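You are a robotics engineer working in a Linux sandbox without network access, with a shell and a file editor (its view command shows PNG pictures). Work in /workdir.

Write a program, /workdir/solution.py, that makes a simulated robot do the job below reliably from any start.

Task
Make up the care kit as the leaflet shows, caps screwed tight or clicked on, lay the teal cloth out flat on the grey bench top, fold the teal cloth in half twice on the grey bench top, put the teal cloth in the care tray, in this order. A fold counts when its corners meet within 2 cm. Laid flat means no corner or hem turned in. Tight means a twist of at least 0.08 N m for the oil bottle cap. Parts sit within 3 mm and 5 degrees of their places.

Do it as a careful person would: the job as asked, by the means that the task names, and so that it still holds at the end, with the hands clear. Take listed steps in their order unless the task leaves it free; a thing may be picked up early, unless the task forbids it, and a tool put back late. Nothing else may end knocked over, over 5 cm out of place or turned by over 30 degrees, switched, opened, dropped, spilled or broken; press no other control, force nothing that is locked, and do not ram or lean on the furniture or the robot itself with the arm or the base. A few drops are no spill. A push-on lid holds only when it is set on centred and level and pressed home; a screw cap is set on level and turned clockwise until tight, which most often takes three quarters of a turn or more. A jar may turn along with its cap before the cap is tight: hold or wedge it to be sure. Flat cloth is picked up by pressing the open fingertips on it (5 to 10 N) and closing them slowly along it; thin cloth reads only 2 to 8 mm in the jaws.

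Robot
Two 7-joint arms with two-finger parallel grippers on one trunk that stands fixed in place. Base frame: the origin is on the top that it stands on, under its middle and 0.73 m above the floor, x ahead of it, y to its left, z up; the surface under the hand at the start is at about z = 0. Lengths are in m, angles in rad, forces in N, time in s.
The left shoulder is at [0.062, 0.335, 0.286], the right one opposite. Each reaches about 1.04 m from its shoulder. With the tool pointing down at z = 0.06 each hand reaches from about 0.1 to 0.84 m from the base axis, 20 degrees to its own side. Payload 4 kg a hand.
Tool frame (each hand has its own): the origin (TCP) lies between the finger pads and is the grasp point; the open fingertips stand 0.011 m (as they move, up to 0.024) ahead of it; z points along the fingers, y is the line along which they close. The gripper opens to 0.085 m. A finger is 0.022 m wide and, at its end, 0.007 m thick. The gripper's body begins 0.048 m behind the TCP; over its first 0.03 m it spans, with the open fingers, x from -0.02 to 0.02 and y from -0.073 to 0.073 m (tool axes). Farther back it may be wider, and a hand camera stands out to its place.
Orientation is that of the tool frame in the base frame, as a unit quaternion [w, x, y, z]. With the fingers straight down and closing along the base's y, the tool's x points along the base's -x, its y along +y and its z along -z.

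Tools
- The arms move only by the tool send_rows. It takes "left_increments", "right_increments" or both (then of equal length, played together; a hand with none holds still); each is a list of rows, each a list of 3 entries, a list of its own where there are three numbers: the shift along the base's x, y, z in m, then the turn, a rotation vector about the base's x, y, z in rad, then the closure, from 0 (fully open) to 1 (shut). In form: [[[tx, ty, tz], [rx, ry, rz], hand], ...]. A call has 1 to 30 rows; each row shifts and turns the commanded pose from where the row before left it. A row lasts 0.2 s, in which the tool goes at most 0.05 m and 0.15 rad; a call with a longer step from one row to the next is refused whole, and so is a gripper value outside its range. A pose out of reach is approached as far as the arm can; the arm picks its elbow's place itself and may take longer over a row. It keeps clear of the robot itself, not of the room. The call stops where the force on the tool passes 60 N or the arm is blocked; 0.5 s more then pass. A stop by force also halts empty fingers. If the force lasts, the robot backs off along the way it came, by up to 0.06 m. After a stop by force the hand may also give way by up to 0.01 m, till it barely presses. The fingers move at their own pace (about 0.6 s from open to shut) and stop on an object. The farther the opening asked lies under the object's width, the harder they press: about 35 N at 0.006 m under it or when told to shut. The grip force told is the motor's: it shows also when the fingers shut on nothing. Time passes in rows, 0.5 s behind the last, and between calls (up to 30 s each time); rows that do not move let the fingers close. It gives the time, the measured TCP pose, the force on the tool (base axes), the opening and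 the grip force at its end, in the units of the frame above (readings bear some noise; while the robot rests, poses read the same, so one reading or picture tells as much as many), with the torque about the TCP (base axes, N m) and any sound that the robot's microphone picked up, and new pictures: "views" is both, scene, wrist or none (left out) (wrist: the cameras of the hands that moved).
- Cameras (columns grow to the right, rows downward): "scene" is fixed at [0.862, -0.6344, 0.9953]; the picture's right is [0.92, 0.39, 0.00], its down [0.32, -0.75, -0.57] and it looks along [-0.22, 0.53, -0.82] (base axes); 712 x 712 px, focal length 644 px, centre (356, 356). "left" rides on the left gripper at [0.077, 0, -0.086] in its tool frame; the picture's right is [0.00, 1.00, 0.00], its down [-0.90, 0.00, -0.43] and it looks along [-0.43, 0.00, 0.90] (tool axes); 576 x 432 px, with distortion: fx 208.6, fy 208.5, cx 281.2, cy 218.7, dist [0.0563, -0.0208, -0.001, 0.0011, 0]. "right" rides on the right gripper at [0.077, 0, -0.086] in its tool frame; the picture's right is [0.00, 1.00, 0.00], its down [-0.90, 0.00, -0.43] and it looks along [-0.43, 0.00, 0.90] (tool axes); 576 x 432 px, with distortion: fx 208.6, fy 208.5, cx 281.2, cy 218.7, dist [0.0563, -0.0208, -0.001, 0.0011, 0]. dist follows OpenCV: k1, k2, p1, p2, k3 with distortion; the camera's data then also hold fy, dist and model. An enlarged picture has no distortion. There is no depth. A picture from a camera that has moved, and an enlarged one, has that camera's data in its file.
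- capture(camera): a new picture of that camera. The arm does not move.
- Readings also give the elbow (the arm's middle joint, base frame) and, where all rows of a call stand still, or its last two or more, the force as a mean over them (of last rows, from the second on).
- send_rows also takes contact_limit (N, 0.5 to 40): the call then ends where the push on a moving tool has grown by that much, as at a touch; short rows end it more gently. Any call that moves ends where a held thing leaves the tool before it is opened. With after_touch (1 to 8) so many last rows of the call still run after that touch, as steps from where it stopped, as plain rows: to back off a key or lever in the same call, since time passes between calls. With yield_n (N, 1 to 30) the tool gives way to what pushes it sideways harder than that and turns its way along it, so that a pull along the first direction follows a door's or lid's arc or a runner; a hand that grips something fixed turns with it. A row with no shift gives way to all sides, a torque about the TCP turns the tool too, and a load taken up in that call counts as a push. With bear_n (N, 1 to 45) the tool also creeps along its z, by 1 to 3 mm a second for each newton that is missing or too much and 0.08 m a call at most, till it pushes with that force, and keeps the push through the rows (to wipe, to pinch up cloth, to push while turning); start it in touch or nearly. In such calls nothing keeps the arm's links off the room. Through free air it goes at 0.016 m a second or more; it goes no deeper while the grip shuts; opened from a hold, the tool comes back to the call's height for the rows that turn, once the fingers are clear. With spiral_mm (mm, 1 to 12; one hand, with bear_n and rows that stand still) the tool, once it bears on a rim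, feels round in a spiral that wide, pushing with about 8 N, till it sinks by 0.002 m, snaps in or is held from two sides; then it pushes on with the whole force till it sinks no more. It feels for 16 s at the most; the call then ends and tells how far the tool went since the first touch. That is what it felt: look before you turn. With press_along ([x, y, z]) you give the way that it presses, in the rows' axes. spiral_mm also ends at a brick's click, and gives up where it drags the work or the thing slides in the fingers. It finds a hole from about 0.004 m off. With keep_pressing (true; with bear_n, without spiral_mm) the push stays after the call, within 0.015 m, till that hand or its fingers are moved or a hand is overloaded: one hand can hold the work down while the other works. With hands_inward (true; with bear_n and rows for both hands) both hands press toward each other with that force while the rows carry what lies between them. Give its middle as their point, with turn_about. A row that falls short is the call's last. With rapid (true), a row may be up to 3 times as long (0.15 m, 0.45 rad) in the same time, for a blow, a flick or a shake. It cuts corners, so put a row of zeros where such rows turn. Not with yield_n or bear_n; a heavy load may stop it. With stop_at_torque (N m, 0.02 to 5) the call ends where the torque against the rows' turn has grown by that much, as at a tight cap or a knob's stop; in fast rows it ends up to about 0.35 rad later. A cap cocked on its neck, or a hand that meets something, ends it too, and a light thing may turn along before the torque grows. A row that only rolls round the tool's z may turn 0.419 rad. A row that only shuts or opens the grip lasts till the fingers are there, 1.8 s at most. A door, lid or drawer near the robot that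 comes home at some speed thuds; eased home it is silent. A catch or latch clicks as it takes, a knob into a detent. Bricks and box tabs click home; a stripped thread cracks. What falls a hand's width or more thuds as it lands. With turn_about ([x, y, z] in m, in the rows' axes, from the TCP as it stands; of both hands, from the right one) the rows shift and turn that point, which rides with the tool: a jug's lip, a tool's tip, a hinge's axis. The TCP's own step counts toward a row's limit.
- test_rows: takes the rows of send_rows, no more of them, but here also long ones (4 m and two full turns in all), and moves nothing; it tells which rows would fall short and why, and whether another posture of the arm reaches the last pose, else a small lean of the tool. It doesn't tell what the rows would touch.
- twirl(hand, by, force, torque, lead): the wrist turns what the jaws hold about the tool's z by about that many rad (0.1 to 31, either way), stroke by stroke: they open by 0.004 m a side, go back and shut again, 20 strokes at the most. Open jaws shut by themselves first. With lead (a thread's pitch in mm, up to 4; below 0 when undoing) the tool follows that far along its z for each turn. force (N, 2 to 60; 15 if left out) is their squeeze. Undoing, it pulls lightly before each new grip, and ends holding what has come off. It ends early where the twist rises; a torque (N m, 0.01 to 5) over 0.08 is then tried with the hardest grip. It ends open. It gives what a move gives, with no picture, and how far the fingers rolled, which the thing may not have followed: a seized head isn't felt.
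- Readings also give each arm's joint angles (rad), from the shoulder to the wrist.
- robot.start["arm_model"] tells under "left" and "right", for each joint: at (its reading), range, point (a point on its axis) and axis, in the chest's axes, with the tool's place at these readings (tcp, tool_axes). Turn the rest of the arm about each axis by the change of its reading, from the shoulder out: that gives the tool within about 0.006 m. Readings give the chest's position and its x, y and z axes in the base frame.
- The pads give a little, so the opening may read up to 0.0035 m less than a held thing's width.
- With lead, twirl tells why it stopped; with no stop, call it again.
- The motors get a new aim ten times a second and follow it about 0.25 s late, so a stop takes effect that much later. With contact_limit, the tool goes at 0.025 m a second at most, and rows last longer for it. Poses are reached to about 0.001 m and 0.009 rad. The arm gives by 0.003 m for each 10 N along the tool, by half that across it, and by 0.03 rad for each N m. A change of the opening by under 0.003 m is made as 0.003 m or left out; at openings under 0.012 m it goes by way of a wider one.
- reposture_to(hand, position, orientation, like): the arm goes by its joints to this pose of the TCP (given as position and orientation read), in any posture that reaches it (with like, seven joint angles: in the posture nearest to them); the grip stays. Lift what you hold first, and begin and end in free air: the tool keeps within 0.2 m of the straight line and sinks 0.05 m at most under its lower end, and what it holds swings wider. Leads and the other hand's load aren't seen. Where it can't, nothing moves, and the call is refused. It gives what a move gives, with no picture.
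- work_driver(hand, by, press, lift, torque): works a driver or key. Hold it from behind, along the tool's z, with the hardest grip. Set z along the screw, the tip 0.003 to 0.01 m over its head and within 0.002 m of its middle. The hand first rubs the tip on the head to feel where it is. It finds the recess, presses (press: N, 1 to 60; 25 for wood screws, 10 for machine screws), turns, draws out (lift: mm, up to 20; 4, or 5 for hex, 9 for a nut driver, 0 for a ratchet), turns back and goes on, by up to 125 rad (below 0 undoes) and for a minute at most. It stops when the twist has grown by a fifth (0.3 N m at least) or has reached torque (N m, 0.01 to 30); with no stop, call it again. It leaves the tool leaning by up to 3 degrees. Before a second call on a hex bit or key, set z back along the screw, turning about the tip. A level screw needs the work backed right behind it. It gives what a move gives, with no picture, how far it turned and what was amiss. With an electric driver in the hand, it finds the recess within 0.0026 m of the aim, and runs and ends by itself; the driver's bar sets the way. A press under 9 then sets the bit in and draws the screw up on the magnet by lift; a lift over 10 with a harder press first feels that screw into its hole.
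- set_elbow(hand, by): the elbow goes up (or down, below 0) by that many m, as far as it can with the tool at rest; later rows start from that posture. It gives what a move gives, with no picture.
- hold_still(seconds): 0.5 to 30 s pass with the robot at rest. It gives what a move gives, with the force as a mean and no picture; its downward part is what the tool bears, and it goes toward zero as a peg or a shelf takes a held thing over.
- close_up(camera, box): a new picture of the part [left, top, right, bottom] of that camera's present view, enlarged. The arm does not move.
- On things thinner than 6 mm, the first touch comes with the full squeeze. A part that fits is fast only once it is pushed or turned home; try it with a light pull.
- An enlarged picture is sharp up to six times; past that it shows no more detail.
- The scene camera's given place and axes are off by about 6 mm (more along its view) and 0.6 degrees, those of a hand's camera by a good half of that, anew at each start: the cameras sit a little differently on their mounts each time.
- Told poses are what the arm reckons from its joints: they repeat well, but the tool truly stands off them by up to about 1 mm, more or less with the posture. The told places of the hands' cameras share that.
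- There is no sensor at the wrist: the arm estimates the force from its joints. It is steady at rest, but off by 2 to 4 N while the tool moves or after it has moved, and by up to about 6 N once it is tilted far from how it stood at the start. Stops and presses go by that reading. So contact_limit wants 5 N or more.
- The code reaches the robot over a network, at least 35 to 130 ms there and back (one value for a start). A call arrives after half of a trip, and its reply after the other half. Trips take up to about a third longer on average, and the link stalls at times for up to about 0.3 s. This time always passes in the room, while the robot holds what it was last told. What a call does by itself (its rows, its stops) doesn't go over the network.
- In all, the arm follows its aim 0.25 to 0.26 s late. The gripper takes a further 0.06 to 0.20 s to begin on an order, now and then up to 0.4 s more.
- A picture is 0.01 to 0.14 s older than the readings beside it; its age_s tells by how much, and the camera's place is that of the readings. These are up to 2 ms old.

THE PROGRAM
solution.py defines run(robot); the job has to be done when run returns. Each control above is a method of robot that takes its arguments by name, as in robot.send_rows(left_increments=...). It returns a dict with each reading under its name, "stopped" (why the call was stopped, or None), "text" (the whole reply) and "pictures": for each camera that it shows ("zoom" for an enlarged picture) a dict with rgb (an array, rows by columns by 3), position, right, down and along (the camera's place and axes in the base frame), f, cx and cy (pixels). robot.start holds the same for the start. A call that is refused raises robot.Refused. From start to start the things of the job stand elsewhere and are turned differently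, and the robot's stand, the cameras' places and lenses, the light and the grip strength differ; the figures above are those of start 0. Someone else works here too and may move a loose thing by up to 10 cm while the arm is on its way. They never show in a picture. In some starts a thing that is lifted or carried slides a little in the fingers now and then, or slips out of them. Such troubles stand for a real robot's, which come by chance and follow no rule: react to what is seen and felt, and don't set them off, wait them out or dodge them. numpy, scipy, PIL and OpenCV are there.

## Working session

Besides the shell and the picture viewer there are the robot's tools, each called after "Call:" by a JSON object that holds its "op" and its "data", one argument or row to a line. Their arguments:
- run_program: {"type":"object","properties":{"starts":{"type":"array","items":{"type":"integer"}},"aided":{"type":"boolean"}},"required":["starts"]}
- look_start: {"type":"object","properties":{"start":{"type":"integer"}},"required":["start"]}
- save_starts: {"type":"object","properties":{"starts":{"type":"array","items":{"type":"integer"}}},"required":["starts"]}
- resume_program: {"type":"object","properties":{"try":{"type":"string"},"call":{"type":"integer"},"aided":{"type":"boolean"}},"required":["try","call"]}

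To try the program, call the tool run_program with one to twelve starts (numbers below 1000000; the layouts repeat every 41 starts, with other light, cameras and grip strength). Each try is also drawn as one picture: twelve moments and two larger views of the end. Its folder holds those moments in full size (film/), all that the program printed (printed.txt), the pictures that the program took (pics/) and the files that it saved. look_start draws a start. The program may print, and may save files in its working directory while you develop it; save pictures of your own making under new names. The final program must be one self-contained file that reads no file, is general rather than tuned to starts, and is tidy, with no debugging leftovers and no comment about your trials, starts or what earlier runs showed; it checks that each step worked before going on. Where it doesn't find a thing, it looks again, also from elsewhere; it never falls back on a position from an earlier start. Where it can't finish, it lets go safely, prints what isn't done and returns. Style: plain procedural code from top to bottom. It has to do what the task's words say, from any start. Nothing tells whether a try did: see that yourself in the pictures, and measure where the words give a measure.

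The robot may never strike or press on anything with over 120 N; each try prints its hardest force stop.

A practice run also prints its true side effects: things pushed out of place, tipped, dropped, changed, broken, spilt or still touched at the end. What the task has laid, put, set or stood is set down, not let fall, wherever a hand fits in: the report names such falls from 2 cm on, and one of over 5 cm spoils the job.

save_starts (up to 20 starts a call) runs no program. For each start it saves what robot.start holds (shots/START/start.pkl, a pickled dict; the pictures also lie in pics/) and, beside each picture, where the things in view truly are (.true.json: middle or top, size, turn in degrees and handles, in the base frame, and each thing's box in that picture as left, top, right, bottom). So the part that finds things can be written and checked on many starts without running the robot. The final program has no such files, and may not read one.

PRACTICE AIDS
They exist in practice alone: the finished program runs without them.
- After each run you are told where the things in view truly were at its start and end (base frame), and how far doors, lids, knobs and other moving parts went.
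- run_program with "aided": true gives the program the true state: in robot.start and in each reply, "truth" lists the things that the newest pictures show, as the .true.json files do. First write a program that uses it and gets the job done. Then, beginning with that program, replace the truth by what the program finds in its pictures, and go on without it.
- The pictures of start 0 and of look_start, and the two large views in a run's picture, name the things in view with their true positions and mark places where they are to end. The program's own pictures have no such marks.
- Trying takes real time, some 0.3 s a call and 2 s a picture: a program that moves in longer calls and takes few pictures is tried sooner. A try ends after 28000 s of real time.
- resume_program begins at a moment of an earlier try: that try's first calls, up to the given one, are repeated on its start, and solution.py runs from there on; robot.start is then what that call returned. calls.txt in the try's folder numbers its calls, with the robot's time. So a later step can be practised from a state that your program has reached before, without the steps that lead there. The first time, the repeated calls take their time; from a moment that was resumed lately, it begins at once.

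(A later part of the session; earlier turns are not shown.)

```bash
cd /workdir && wc -l src/*.py && cat src/d_fold.py
```

```text
   297 src/a_core.py
   121 src/b_sight.py
   305 src/b_things.py
   511 src/bb_kit.py
   533 src/c_cloth.py
   360 src/d_fold.py
    24 src/e_run.py
   100 src/z_dev.py
  2251 total


# ---------------------------------------------------------------- folding and stowing the cloth

OVERHANG = {1: vec(0.0165, 0.019), 2: vec(0.0145, 0.0245), 4: vec(0.019, 0.027)}
BITE, SLANT, ROLL, SCOOP_GAP = vec(0.021, 0.022), vec(0.62, 0.8), 0.2, 0.06
SIDES = np.array([[1], [-1]])
ROLLS = vec(0, np.pi)


def corners_from(P, ahead):
    """The outline's near corners and its far ones, each left and right."""
    K = four_sides(P)[0]
    K = np.roll(K, 2 - np.argmax((K + np.roll(K, 1, 0)) @ ahead), 0)
    outs = [unit(unit(K[k] - K[k - 1]) + unit(K[k] - K[k - 3])) for k in range(4)]
    C = np.array([P[np.argmax(P @ out)] + 0.002 * out for out in outs])
    return C[[3, 0]], C[[2, 1]]


def slide(far, goal, marks, gap):
    """Presses on the cloth and draws it till the side with these corners runs along y, with its middle at goal.

    marks: for each hand, how far behind that side and how far to the left it presses.
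    """
    ahead = unit(np.cross(far[0] - far[1], EZ))
    turn, depth = -bearing(ahead), np.mean([back for back, _ in marks.values()])
    first, last = far.mean(0) - depth * ahead, goal - depth * EX
    arms = {h: rot(-EZ * turn) @ vec(depth - back, left, 0) for h, (back, left) in marks.items()}
    closing = arms.get("left", np.cross(EZ, ahead))
    yaws = {h: easy_yaw(h, first + arm, closing, turn, last + rot(EZ * turn) @ arm, 0.1 * EX) for h, arm in arms.items()}

    def poses(t):
        outs = {h: rot(EZ * t * turn) @ arm for h, arm in arms.items()}
        return {h: tips_at(h, first + t * (last - first) + out + 0.003 * EZ, yaws[h] + t * turn, gap,
                           making_way(h, unit(out), yaws[h] + t * turn)) for h, out in outs.items()}
    trace("SLIDE", np.degrees(turn), first, last, [(fits(poses(t)), len(marks) > 1 and arms_apart(poses(t)), lean_of(poses(t))) for t in (0, 0.5, 1)], np.degrees(list(yaws.values())))
    if not fits(poses(0)) or "left" not in marks and not done(go("left", vec(0.45, 0.4, 0.33))):
        return False
    if done(move(*way_onto(poses(0)))):
        move({"rows": 3}, *[{**poses(t), "speed": 0.075} for t in (0.25, 0.5, 0.75, 1)], {"rows": 1}, bear_n=5)
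    lift_off(marks)
    return True


def from_the_side(h, p, slant, roll, gap=0.0, way=EX):
    """The pose of a hand that comes in from its side at a slant, rolled about its axis, with its lower fingertip at p.

    It leans as far as the reach needs, and as it takes to keep the left arm above the leaflet.
    """
    out = SIDE_OF[h] * np.cross(EZ, way)
    z, up = -out * np.sin(slant) - EZ * np.cos(slant), EZ * np.sin(slant) - out * np.cos(slant)
    x = way * np.cos(roll) + up * np.sin(roll)
    for lean in np.arange(0, 0.5, 0.01):
        R = rot(lean * unit(np.cross(z, EX))) @ np.column_stack([x, np.cross(z, x), z])
        tcp = p + np.sign(R[2, 1]) * R[:, 1] * gap / 2 - reach_of_tips(gap) * R[:, 2]
        if arm_span(h, tcp, R) < min(0.697, 0.523 + 0.58 * (tcp - 0.31 * R[:, 2])[2] + (h == "right")):
            break
    return tcp, R, gap


def both(points, slant, rolls, gap=0.0, speed=0.12, way=EX):
    """A leg that brings the lower fingertips of the left and the right hand to these points."""
    each = zip(HANDS, points, slant * np.ones(2), rolls * np.ones(2))
    return {"speed": speed, "direct": True, **{h: from_the_side(h, p, s, roll, gap, way) for h, p, s, roll in each}}


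def points_of(h, legs):
    return np.array([leg[h][0] + hand_points(leg[h][2]) @ leg[h][1].T for leg in legs])


def folding(first, last, layers):
    """Legs that take the fingertips over in an arc, and legs that then let go and draw the fingers out.

    A lower arc would drag the cloth along; a higher one would roll the fold past the middle.
    """
    shares, rolls = (0.09, 0.25, 0.41, 0.52, 0.63, 0.79, 0.92, 0.985, 1), (0.6, 1.1, 1.4, 1.6, 1.8, 2.13, 2.5, 2.77, 2.85)
    low, high = vec(35, 79, 112, 119, 106, 75, 38, 11, 0) / 1000, vec(41, 92, 120, 124, 115, 89, 49, 15, 0) / 1000
    heights = zip(0.45 * low + 0.55 * high, low) if layers == 1 else zip(high, high)
    over = [both(first + t * (last - first) + np.vstack(height) * (EZ - 0.03 * EY * SIDES),
                 np.interp(t, (0, 0.25, 0.7, 1), (0.75, 1.05, 1.05, 0.65)), ROLLS + roll) for t, height, roll in zip(shares, heights, rolls)]
    out = [both(last + aside * EY * SIDES + z * EZ, 0.65, ROLLS + rolls[-1], 0.008 + 0.012 * layers, speed)
           for aside, z, speed in (*[(0, 0, 0.12)] * 3, (0.035, 0.003, 0.06), (0.035, 0.09, 0.2))]
    return over, out


def left_limit():
    """How far to the left the cloth may lie, for the left hand to have room beside the tray as it folds."""
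    def clearance(y):
        over, out = folding(*(vec(x, y - 0.02, 0.01) * np.ones((2, 1)) for x in (EDGE + 0.015, EDGE + 0.015 - CLOTH)), 2)
        return min(0.006, room(np.vstack(points_of("left", over + out)), ["bench"]))
    return max(min(0.06, free_middle()[1] + 0.16) - np.arange(0, 0.09, 0.01), key=clearance)


def over_the_edge(P, ahead, layers, lengths):
    """Slides the cloth till the side that faces ahead just overhangs the bench's front edge.

    Gives its near corners then and its far ones, or None if it won't go there.
    """
    limit, over = left_limit(), OVERHANG[layers]
    for go_round in range(6):
        near, far = corners_from(P, ahead)
        far = np.array([b + np.clip(length - norm(b - a), 0, 0.014) * unit(b - a) for a, b, length in zip(near, far, lengths)])
        axis = unit((far - near).sum(0))
        if layers == 2:
            far -= np.outer((far - far.mean(0)) @ axis, axis)
        excess, goal = far[:, 0] - EDGE - over, vec(EDGE + over.mean(), limit - norm(far[0] - far[1]) / 2, 0)
        trace("EDGE", goal, near, far, excess)
        if ahead[0] > 0.9 and -0.04 < far[0, 1] - limit < 0.01:
            if -0.0035 - 0.0005 * go_round < excess.min() and excess.max() < 0.004 + 0.0015 * go_round:
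                rim = P[abs(P[:, 0] - EDGE + 0.005) < 0.01, 1]
                return near, np.column_stack([far[:, 0], (rim.max(), rim.min()), (0, 0)])
            goal[1] = far[:, 1].mean()
        back = 0.065 if excess.mean() < 0 else lengths.mean() - 0.065
        far -= np.outer(over - over.mean(), axis)
        if layers == 1:
            slid = slide(far, goal, dict(left=(back, 0.122), right=(back, -0.122)), 0.0)
        elif layers == 2 and abs(bearing(axis)) > 0.25:
            goal = vec(free_middle()[0] + CLOTH / 2, max(goal[1], -0.02), 0)
            slid = slide(far, goal, dict(right=(0.055, 0), left=(0.238, 0)), 0.06)
        else:
            slid = slide(far, goal, dict(right=(back, 0)), OPEN)
        if not slid:
            break
        P, ahead = look_at_cloth(goal - EX * lengths.mean() / 2), EX
        show(P, [], "slid%d" % layers)
    return None


def scooping(points, rolls):
    """Legs that set the hands down beside the corners, legs that scoop these up as the hands shut, and legs that back out."""
    def leg(aside, z, gap=SCOOP_GAP, speed=0.05, off_edge=0):
        shifts = np.column_stack([off_edge * vec(1, 0), aside * vec(1, -1), z * vec(1, 1)])
        return both(points + shifts, SLANT, rolls + ROLL, gap, speed)
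    entry = BITE * (1 - np.sin(SLANT))
    beside = [both(points + vec(-0.06, 0, 0.18) + 0.1 * EY * SIDES, SLANT, 1.25 * rolls + ROLL, SCOOP_GAP, 0.24),
              leg(0.05, 0.04, speed=0.2), leg(0.05, -0.031, speed=0.09, off_edge=0.003)]
    under = [leg(entry, -0.031, speed=0.06, off_edge=0.003), leg(entry, -0.003 - BITE * np.cos(SLANT)), leg(0, 0, speed=0.04)]
    shut = [leg(0, 0, gap) for gap in (*np.linspace(SCOOP_GAP, 0.015, 6)[1:], 0)]
    return beside, under + shut, [leg(0.05, -0.004, 0.04), *beside[1::-1]]


def take_corners(far, rolls, thickness):
    """Takes the overhanging corners by their faces: a finger slips in under each and lifts it as the hand shuts.

    Gives the places of these fingertips; or None, with both hands empty and clear, if one holds less than its thickness.
    """
    points = np.column_stack([EDGE + vec(0.0155, 0.0175), far[:, 1] - BITE * SIDES[:, 0], (0.003, 0.003)])
    beside, scoop, out = scooping(points, rolls)
    trace("CLAMP", points, [arm_span(h, *beside[2][h][:2]) for h in HANDS])
    taken = done(move(*beside[:2]))
    if taken:
        raise_elbow()
        taken = done(move(beside[2], {}))
        trace("ELBOW", S["left"]["elbow"], S["left"]["force"], S["right"]["force"])
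    for h in HANDS[::-1]:
        steps = [{h: leg[h], "speed": leg["speed"]} for leg in scoop]
        taken = taken and done(move(*steps, {"rows": 3})) and holds(h) and S[h]["gap"] > thickness[HANDS.index(h)]
    trace("GAPS", [S[h]["gap"] for h in HANDS], [S[h]["force"] for h in HANDS])
    trace("stage", "clamped", points.mean(0), np.ptp(points[:, 1]) / 2 + 0.06)
    if taken:
        return points
    move({**{h: (None, None, 0.04) for h in HANDS}, "rows": 3}, *out)
    return None


def at_the_corners(P, ahead, layers, rolls, thickness=(0, 0)):
    """Brings the side that faces ahead over the edge and takes its corners; gives the near ones, these and the fingertips."""
    lengths = np.linalg.norm(np.subtract(*corners_from(P, ahead)), axis=1) - 0.002
    S["loose"] = EX - EY
    for _ in range(3):
        corners = over_the_edge(P, ahead, layers, lengths)
        if corners is None:
            break
        points = take_corners(corners[1], rolls, thickness)
        if points is not None:
            return *corners, points
        P, ahead = look_at_cloth(corners[1].mean(0) - EX * lengths.mean() / 2), EX
        show(P, [], "missed")
    return None


def carry(legs):
    """Plays legs with the cloth in both hands, and tells whether they still have it."""
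    return done(move(*legs)) and all(map(holds, HANDS))


def near_corners(near):
    """The corners that still lie on the bench, as the left hand sees them in the middle of a fold; the scoop draws them along."""
    P = outline(snap("left", near.mean(0), np.ptp(near[:, 1]) / 2 + 0.05, 0.0), near.mean(0), 0.003)
    if P is None:
        return near
    outs = (SIDES * EY - EX) / np.sqrt(2)
    seen = np.array([P[np.argmax(P @ out - (np.linalg.norm(P - p, axis=1) > 0.04))] + 0.002 * out for p, out in zip(near, outs)])
    trace("NEAR", seen, seen - near)
    return np.where(np.linalg.norm(seen - near, axis=1, keepdims=True) < 0.025, seen, near)


def look_at_corner(corner, out):
    """An enlarged picture of a corner of the cloth, from above and a little outside it."""
    h = "right" if corner[1] < -0.17 else "left"
    R = down(np.pi / 2 if h == "right" else -np.pi)
    p = hand_for_eye(at(corner + 0.06 * out, 0.27), R)
    if h == "right":
        go("left", vec(0.45, 0.15, 0.3))
    go(h, p, leaned(h, p, R, span=0.68))
    v = snap(h, corner - 0.018 * out, 0.045)
    if h == "right":
        go(h, *RIGHT_REST)
    return v


def sharp_lines(light, cloth):
    """Where a picture of cloth has lines too sharp and too long for its weave or its shading."""
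    steep = np.hypot(*[ndimage.gaussian_filter(light, 2, order) - ndimage.gaussian_filter(light, 6, order) for order in ((1, 0), (0, 1))])
    limit = max(0.004, 4 * np.median(steep[cloth]))
    lines, count = ndimage.label(steep > 0.6 * limit)
    kept = (ndimage.maximum(steep, lines, np.arange(count + 1)) > limit) & (np.bincount(lines.ravel()) > 60)
    return kept[lines]


def fanning(v, corner, out):
    """How far the layers' corners lie apart: that of the top layer, which its hems fence in, and those in the outline."""
    centre, pitch = corner - 0.018 * out, 0.00025
    rgb, seen = plan_view(v, centre, 0.05, corner[2], pitch, v["rgb"].astype(np.float32))
    if seen.mean() < 0.3:
        return np.inf
    places = (np.stack([*np.indices(seen.shape), 0 * seen], -1) + vec(0.5, 0.5, 0)) * pitch + centre - vec(0.05, 0.05, 0)
    red, green, _ = cv2.split(np.log(cv2.GaussianBlur(rgb, (0, 0), 2) + 1))
    cloth = ndimage.binary_fill_holes(seen & (red - green < np.percentile((red - green)[seen], (10, 90)) @ (0.55, 0.45)))
    plain = ndimage.distance_transform_edt(cloth & ~sharp_lines(np.log(rgb[..., 1] + 4), ndimage.binary_erosion(cloth, iterations=20)))
    patches, _ = ndimage.label(plain * pitch > 0.003)
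    inner = patches[(np.linalg.norm(places - corner + 0.05 * out, axis=2) < 0.02) & (patches > 0)]
    if not len(inner):
        return np.inf
    top = places[patches == np.bincount(inner).argmax()]
    rim = max(cv2.findContours(cloth.astype(np.uint8), cv2.RETR_EXTERNAL, cv2.CHAIN_APPROX_NONE)[0], key=cv2.contourArea)[:, 0]
    P = places[rim[:, 1], rim[:, 0]]
    turn = turning(P, 12) * np.sign(spread(P)) * ndimage.binary_erosion(seen, iterations=14)[rim[:, 1], rim[:, 0]]
    pointed = (turn == ndimage.maximum_filter1d(turn, 25, mode="wrap")) & (turn > 0.9) & (np.linalg.norm(P - corner, axis=1) < 0.04)
    corners = np.vstack([P[pointed], P[np.argmax(P @ out)], top[np.argmax(top @ out)] + 0.0056 * out])
    trace("fan", v, corner, out)
    return np.linalg.norm(corners[:, None] - corners, axis=2).max()


def lies_folded(P, length, loose, z, slack):
    """Whether the cloth is a clean oblong of this length, with its layers together at the corners nearest the points loose."""
    K, stray = four_sides(P)
    over = np.sort(sides_of(K)) - (CLOTH / 2, CLOTH / 2, length, length)
    trace("FOLDED", spread(P), over, stray)
    if over.min() < -0.017 - slack or over.max() > 0.0095 + slack or stray > 0.0095 + slack:
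        return False
    for p in loose:
        k = np.argmin(np.linalg.norm(K - p, axis=1))
        corner, out = at(K[k], z), unit(unit(K[k] - K[k - 1]) + unit(K[k] - K[k - 3]))
        fan = fanning(look_at_corner(corner, out), corner, out)
        trace("FAN", fan)
        if fan > 0.015 + slack:
            return False
    return True


def fold(P, ahead, layers, slack):
    """Folds the side that faces ahead over onto the opposite one; gives the outline then, or None unless the corners meet."""
    taken = at_the_corners(P, ahead, layers, ROLLS)
    if not taken:
        return None
    near, far, first = taken
    offset = (far - first) * (1, -1, 0) + ((0.008, 0.006, 0.013), (0.0065, 0.0025, 0.015))[layers - 1] - 0.001 * EY * SIDES
    over, out = folding(first, near + offset, layers)
    trace("FOLD", first, near + offset, [room(np.vstack(points_of(h, over + out)), ["bench"]) for h in HANDS])
    if carry(over[:4] + [{"rows": 2}]):
        drawn_by = near_corners(near) - near
        near = near + drawn_by
        trace("stage", "hang", (first + near).mean(0) / 2 + 0.05 * EZ, 0.2)
        over, out = folding(first + EX * max(drawn_by[:, 0].mean(), 0), near + offset, layers)
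    if not done(move(*over[4:])):
        move(over[-1], contact_limit=15)
    trace("stage", "laid", near.mean(0) + 0.05 * EX, 0.2)
    move(*out)
    S.update(trailing=-EX, loose=-EX - EY)
    P = look_at_cloth()
    show(P, [], "fold%d" % layers)
    return P if lies_folded(P, CLOTH / layers, near[layers - 1:], 0.003, slack) else None


def ways_in(reach, half):
    """Legs that lay the folded cloth, which hangs so far from the hands, into the tray's compartment; the easiest first."""
    (c, R), ways = S["tray"], []
    path = ((reach - 0.04, reach + 0.11, 1.45, 0.0), (reach + 0.006, reach + 0.035, 1.45, 0.0), (reach - 0.015, reach - 0.02, 1.2, 0.0),
            (0.045, 0.04, 0.8, 0.0), (0.012, 0.012, 0.45, 0.0), (0, 0, 0.3, 0.0), (0, 0, 0.3, 0.03))
    for way, shy, *slants in itertools.product((R[:, 0], R[:, 1], -R[:, 0], -R[:, 1]), (0, 0.012), *[(0.65, 0.55, 0.42, 0.3)] * 2):
        if -2.1 < bearing(way) < 1.2:
            ends = c + R @ vec(0, -0.036 - shy, 0.02) + (reach - CLOTH / 4 - 0.004) * way + half * SIDES * np.cross(EZ, way)
            legs = [hanging(ends - back * way + z * EZ, np.maximum(slants, 0.55 * roll), roll, gap, way) for back, z, roll, gap in path]
            hands = [points_of(h, legs[1:]) for h in HANDS]
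            apart = np.linalg.norm(hands[0][2:, :, None] - hands[1][[2, 3, 4, 4], None], axis=3).min()
            clear, span = room(np.vstack(hands).reshape(-1, 3)), max(arm_span(h, *legs[-1][h][:2]) for h in HANDS)
            cost = sum(abs(legs[-1][h][1][:, 2] @ way) for h in HANDS) + 0.5 * abs(bearing(way)) - sum(slants) + 80 * shy
            ways.append((cost + 500 * max(0, 0.003 - clear) + 200 * max(0, 0.012 - apart) + 50 * max(0, span - 0.69), legs[:-1]))
            trace("way", ways[-1][0], slants, bearing(way), shy, clear, apart)
    trace("waysin")
    return [legs for _, legs in sorted(ways, key=lambda way: way[0])]


def hanging(points, slant, roll, gap=0.0, way=EX):
    """As both, with the hands a little closer the more the cloth hangs from them, so that they don't pull against each other."""
    return both(points - 0.003 * np.sin(roll - 0.3) * SIDES * np.cross(EZ, way), slant, roll, gap, 0.14, way)


def withdraw(h):
    """Raises a hand's upper finger, draws the hand back along its fingers and lifts it."""
    R = S[h]["aim_R"]
    p = S[h]["aim"] + 0.015 * np.sign(R[2, 1]) * R[:, 1]
    out, up = p - 0.04 * R[:, 2], p - 0.05 * R[:, 2] + 0.1 * EZ
    move({h: (p, None, 0.03)}, {"rows": 3}, {h: (out, leaned(h, out, R, span=0.7)), "speed": 0.06}, {h: (up, leaned(h, up, R))})


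def stow(slack):
    """Lifts the folded cloth by two corners, one of them with all its loose ends, and lays it into the tray; checks it there."""
    look_for_tray()
    taken = at_the_corners(look_at_cloth(), -EY, 4, 0, vec(0.0018, 0.00265) - 0.1 * slack)
    if not taken:
        return False
    near, _, first = taken
    lift = [hanging(first - back * EX + z * EZ, slant, roll)
            for back, z, slant, roll in ((0.02, 0.035, 0.7, 0.8), (0.08, 0.11, 0.8, 1.3), (0.11, 0.18, 0.8, 1.45), (0.13, 0.25, 0.8, 1.45))]
    options = ways_in((first - near)[:, 0].mean(), norm(first[0] - first[1]) / 2 - 0.002)
    legs = next((legs for legs in options[:6] if reachable(*lift[1::2], *legs[1::2])), options[0])
    if not (carry(lift) and carry(legs[:2] + [{"rows": 3}])):
        any(done(move(lift[-1], lift[1], both(first - 0.2 * EX + 0.015 * EZ, SLANT, ROLL))) for _ in range(3))
        for h in HANDS:
            withdraw(h)
        return False
    trace("stage", "hang", S["tray"][0] + 0.07 * EZ, 0.18)
    if not done(move(*legs[2:])):
        move(legs[-1], contact_limit=10)
    trace("stage", "laid", S["tray"][0], 0.16)
    loose = at(tips("right"), 0)
    for h in HANDS:
        withdraw(h)
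    P = look_at_cloth(loose + 0.5 * (S["tray"][0] - loose), 0.012)
    S["loose"] = loose - P.mean(0)
    show(P, [], "end")
    inside = all(map(in_compartment, 0.92 * P[::10] + 0.08 * P.mean(0)))
    return inside and lies_folded(P, CLOTH / 2, [loose], 0.012, slack + 0.001)


def put_cloth_away():
    """Lays the cloth flat, folds it twice and stows it; begins anew where a step comes out amiss."""
    S["trailing"] = EY
    for attempt, slack in enumerate((0, 0, 0.001, 0.002, 0.003, 0.005)):
        if attempt:
            peel()
        P = open_cloth(2 if attempt else 6)
        show(P, [], "flat")
        P = fold(P, EX, 1, slack)
        P = None if P is None else fold(P, -EY, 2, slack)
        if P is not None and stow(slack):
            return
    raise Failed("the cloth does not lie neatly folded in the tray")
```

```bash
cd /workdir && cat src/e_run.py src/z_dev.py build.sh
```

```text
# ---------------------------------------------------------------- the job

def run(robot):
    begin(robot)
    trace("begin", robot)
    to_do = ["make up the kit", "fold the cloth and put it in the tray"]
    try:
        ready_arms()
        make_kit()
        to_do.pop(0)
        put_cloth_away()
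        to_do = ["check the kit at the end"]
        survey()
        if len(S["placed"]) < len(NAMES):
            raise Failed("no longer in place: " + ", ".join(name for name in NAMES if name not in S["placed"]))
        print("The kit is made up, and the cloth lies folded in the tray.")
    except (Failed, robot.Refused) as failure:
        if S["held"] and holding(S["held"]):
            set_aside(S["held"])
        part_hands()
        print("Not done: %s (%s)." % ("; ".join(to_do), failure))
    trace("finish")

# ---- development helpers
import time, pickle, os
from PIL import Image
T0=time.time(); CNT=[0]; TRUTH={}
def fmt(x):
    if isinstance(x,np.ndarray): return str(np.round(x,4).tolist())
    if isinstance(x,(float,np.floating)): return str(round(float(x),4))
    if isinstance(x,(list,tuple)): return '('+' '.join(fmt(y) for y in x)+')'
    if isinstance(x,dict): return '{'+' '.join(str(k)+':'+fmt(y) for k,y in x.items())+'}'
    return str(x)
def log(*a):
    with open('log.txt','a') as f: f.write(' '.join(fmt(x) for x in a)+'\n')
def keep_truth(reply):
    for t in reply.get('truth') or []:
        TRUTH[t['name']+(' top' if 'top' in t and t['name']=='care tray' else '')]=t
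def trace(kind,*a):
    if kind=='move':
        reply,poses=a; off={h:miss(h)>0.014 for h in poses}
        keep_truth(reply); S['clock']=reply['clock']
        extra=reply['text'].split('chest axes')[1].split('\n',1)[1:]
        log('  mv t=%.1f w=%d'%(reply['clock'],time.time()-T0),*[(h[0],len(poses[h]),S[h]['p'],'e',np.round(1000*(S[h]['p']-S[h]['aim']),1),'gap',S[h]['gap'],S[h]['squeeze'],'F',S[h]['force'],'q7',S[h]['q'][6],'el',round(S[h]['elbow'][2],3),'OFF' if off[h] else '') for h in poses],*[e[:400].replace('\n',' ') for e in extra if not e.startswith('stops so far') or reply['stopped']])
    elif kind=='snap':
        reply,v=a
        keep_truth(reply)
        CNT[0]+=1; v['id']=CNT[0]
        ok,buf=cv2.imencode('.png',v['rgb'][...,::-1]); open('v%03d.png'%CNT[0],'wb').write(buf.tobytes())
        pickle.dump(dict({k:x for k,x in v.items() if k!='rgb'},truth=dict(TRUTH)),open('v%03d.pkl'%CNT[0],'wb'))
        log('  snap',CNT[0],v['camera'])
    elif kind=='test':
        if 'every row' not in a[0]: log('  test',a[0][:330].replace('\n',' '))
    elif kind=='found':
        n=a[0]; t=TRUTH.get(TN[n])
        if n not in S['things']: log('NOTFOUND',*a)
        else:
            c,R=S['things'][n]
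            log('found',n,a[1],middle_of(n,c,R),'tilt %.1f yaw %.0f'%(np.degrees(np.arccos(min(1,R[2,2]))),np.degrees(bearing(R[:,0]))),*(('err',np.round(1000*(middle_of(n,c,R)-t['centre']),1),t['tilt'],t['yaw']) if t else ()))
    elif kind=='survey':
        log('SURVEY t=%d'%(time.time()-T0),[(n,np.round(np.array(off_seat(n))*(1000,1000,57),1)) for n in S['placed'][-1:] if n in S['things']])
    elif kind=='stage':
        snap('scene',a[1],a[2]); C=np.array(TRUTH['teal cloth']['own_corners']) if 'teal cloth' in TRUTH else None
        if C is not None: log('STAGE',a[0],CNT[0],np.round(1000*C).astype(int).tolist(),np.round(1000*np.sort([norm(C[i]-C[j]) for i in range(4) for j in range(i)])).astype(int).tolist())
    elif kind=='fan':
        v,corner,out=a; C=np.array(TRUTH['teal cloth']['own_corners']) if 'teal cloth' in TRUTH else None
        with open('fans.txt','a') as f: f.write(repr(dict(id=v['id'],corner=corner.tolist(),out=out.tolist()))+'\n')
    elif kind=='way': S.setdefault('ways',[]).append(a)
    elif kind=='waysin': log('WAYSIN',[w for w in sorted(S.pop('ways'),key=lambda w:w[0])[:2]])
    elif kind=='begin': keep_truth(a[0].start); S['sid']=start_id(); S['wall']=2700
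    elif kind=='finish':
        snap('scene',S['tray'][0],0.2); log('FINISH',S.get('clock'),time.time()-T0)
        for k,t in TRUTH.items():
            if k in TN.values() or k in ('care tray','teal cloth'): log('END',t)
    elif kind=='img':
        Image.fromarray(a[1]).save('d%03d_%s.png'%(CNT[0],a[0]))
    else: log(kind,*a)
IDS={(0.4754, 0.432, 0.3127): 0, (0.3919, 0.5143, 0.3505): 1, (0.4647, 0.5045, 0.2773): 2, (0.3949, 0.3744, 0.3131): 3, (0.4372, 0.4503, 0.3449): 4, (0.4168, 0.3496, 0.292): 5, (0.4627, 0.4927, 0.2627): 6, (0.4794, 0.5658, 0.2987): 7, (0.442, 0.4768, 0.2466): 8, (0.4069, 0.477, 0.3294): 9, (0.4994, 0.4907, 0.326): 10, (0.4241, 0.5352, 0.335): 11, (0.4317, 0.4536, 0.2793): 12, (0.516, 0.4579, 0.2992): 13, (0.4185, 0.4665, 0.3023): 14, (0.4406, 0.4909, 0.2819): 15, (0.4945, 0.5117, 0.2654): 16, (0.4664, 0.5258, 0.2838): 17, (0.2601, 0.7613, 0.2477): 18, (0.4245, 0.4613, 0.2662): 19, (0.4976, 0.4952, 0.251): 20, (0.4447, 0.4432, 0.2562): 21, (0.3929, 0.427, 0.3225): 22, (0.4583, 0.5027, 0.334): 23, (0.4159, 0.4688, 0.2643): 24, (0.4575, 0.5974, 0.2679): 25, (0.4112, 0.4731, 0.278): 26, (0.3949, 0.4362, 0.3239): 27, (0.4059, 0.4524, 0.288): 28, (0.3978, 0.3708, 0.3398): 29}
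def start_id(): return IDS.get(tuple(S["robot"].start["left_position"]),-1)

def dev_begin(robot):
    if 'left_position' not in robot.start or 'right_position' not in robot.start: robot.start.update(robot.hold_still(seconds=0.5))
    begin(robot); keep_truth(robot.start); S['sid']=start_id(); S['wall']=4000
    if not all(c in (robot.start.get('pictures') or {}) for c in ('left','right','scene')):
        pics={}
        for c in ('left','right','scene'):
            r=note(robot.capture(camera=c)); pics[c]=r['pictures'][c]; keep_truth(r)
        S['first']=dict(note(robot.hold_still(seconds=0.5)),pictures=pics)
    for h in HANDS:
        if S[h]['gap']<0.012: S[h]['grip']=1.0
class Enough(Failed): pass
def show(P,marks=(),text=''):
    v=S['dbg']; centre=at(P.mean(0),0); centre=free_middle() if centre[1]<0.15 else centre; half=0.24
    img,_=plan_view(v,centre,half,0.003); img=np.clip(img*(130/max(np.median(img[img>0]),1)),0,255).astype(np.uint8)
    def px(k): q=((vec(*k[:2])-centre[:2]+half)*1000).astype(int); return int(q[1]),int(q[0])
    t=TRUTH.get('teal cloth'); text='%d %s A%.2f'%(S['sid'],text,spread(P))
    for q in P[::6]: cv2.circle(img,px(q),1,(255,255,255),-1)
    if t:
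        for i,k in enumerate(t['own_corners']):
            cv2.circle(img,px(k),4,(255,0,0),2); cv2.putText(img,'%d'%i,(px(k)[0]+5,px(k)[1]),0,0.8,(255,255,0),2)
        C=np.array(t['own_corners']); d=np.sort([norm(C[i]-C[j]) for i in range(4) for j in range(i)])
        log('TRUTH',text,t['lies_open'],t['top_z'],'pairs',np.round(1000*d),t['own_corners']); text+=' o%.2f'%(t['lies_open'])
    for m in marks: cv2.circle(img,px(m),9,(255,255,255),3)
    img=np.ascontiguousarray(img[20:460]); cv2.putText(img,text,(3,435),0,0.9,(255,255,255),2)
    S['shown']=S.get('shown',0)+1
    trace('img','%02d_plan'%S['shown'],img)
    if (S.get('clock',0)>S.get('until',1e9) or time.time()-T0>S.get('wall',1e9)) and text.split()[1] in ('ends','hem','scr','one'): raise Enough()
def drawn(v,name,c,R):
    img=v['rgb'].copy(); P,n=edges_of(name)(c,R,v)
    for u in project(v,c+P@R.T):
        if in_picture(v,u): img[int(round(u[1])),int(round(u[0]))]=(0,255,0)
    return img
TN={OIL:'worktop oil bottle',SOAP:'wood soap bottle',TIN:'beeswax tin',OIL_CAP:'oil bottle cap',SOAP_CAP:'soap bottle cap',LID:'beeswax tin lid'}

def run_no():
    import re
    m=re.findall(r'(\d\d\d)_',os.getcwd()); return int(m[-1]) if m else -1

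def ray(v, pixel):
    return unit(v["R"] @ vec((pixel[0] + 0.5 - v["cx"]) / v["f"], (pixel[1] + 0.5 - v["cy"]) / v["fy"], 1))


#!/bin/bash
cd /workdir; cat src/*.py "$@" > solution.py; python3 -c "import ast;ast.parse(open('solution.py').read())"; wc -l solution.py; date
```

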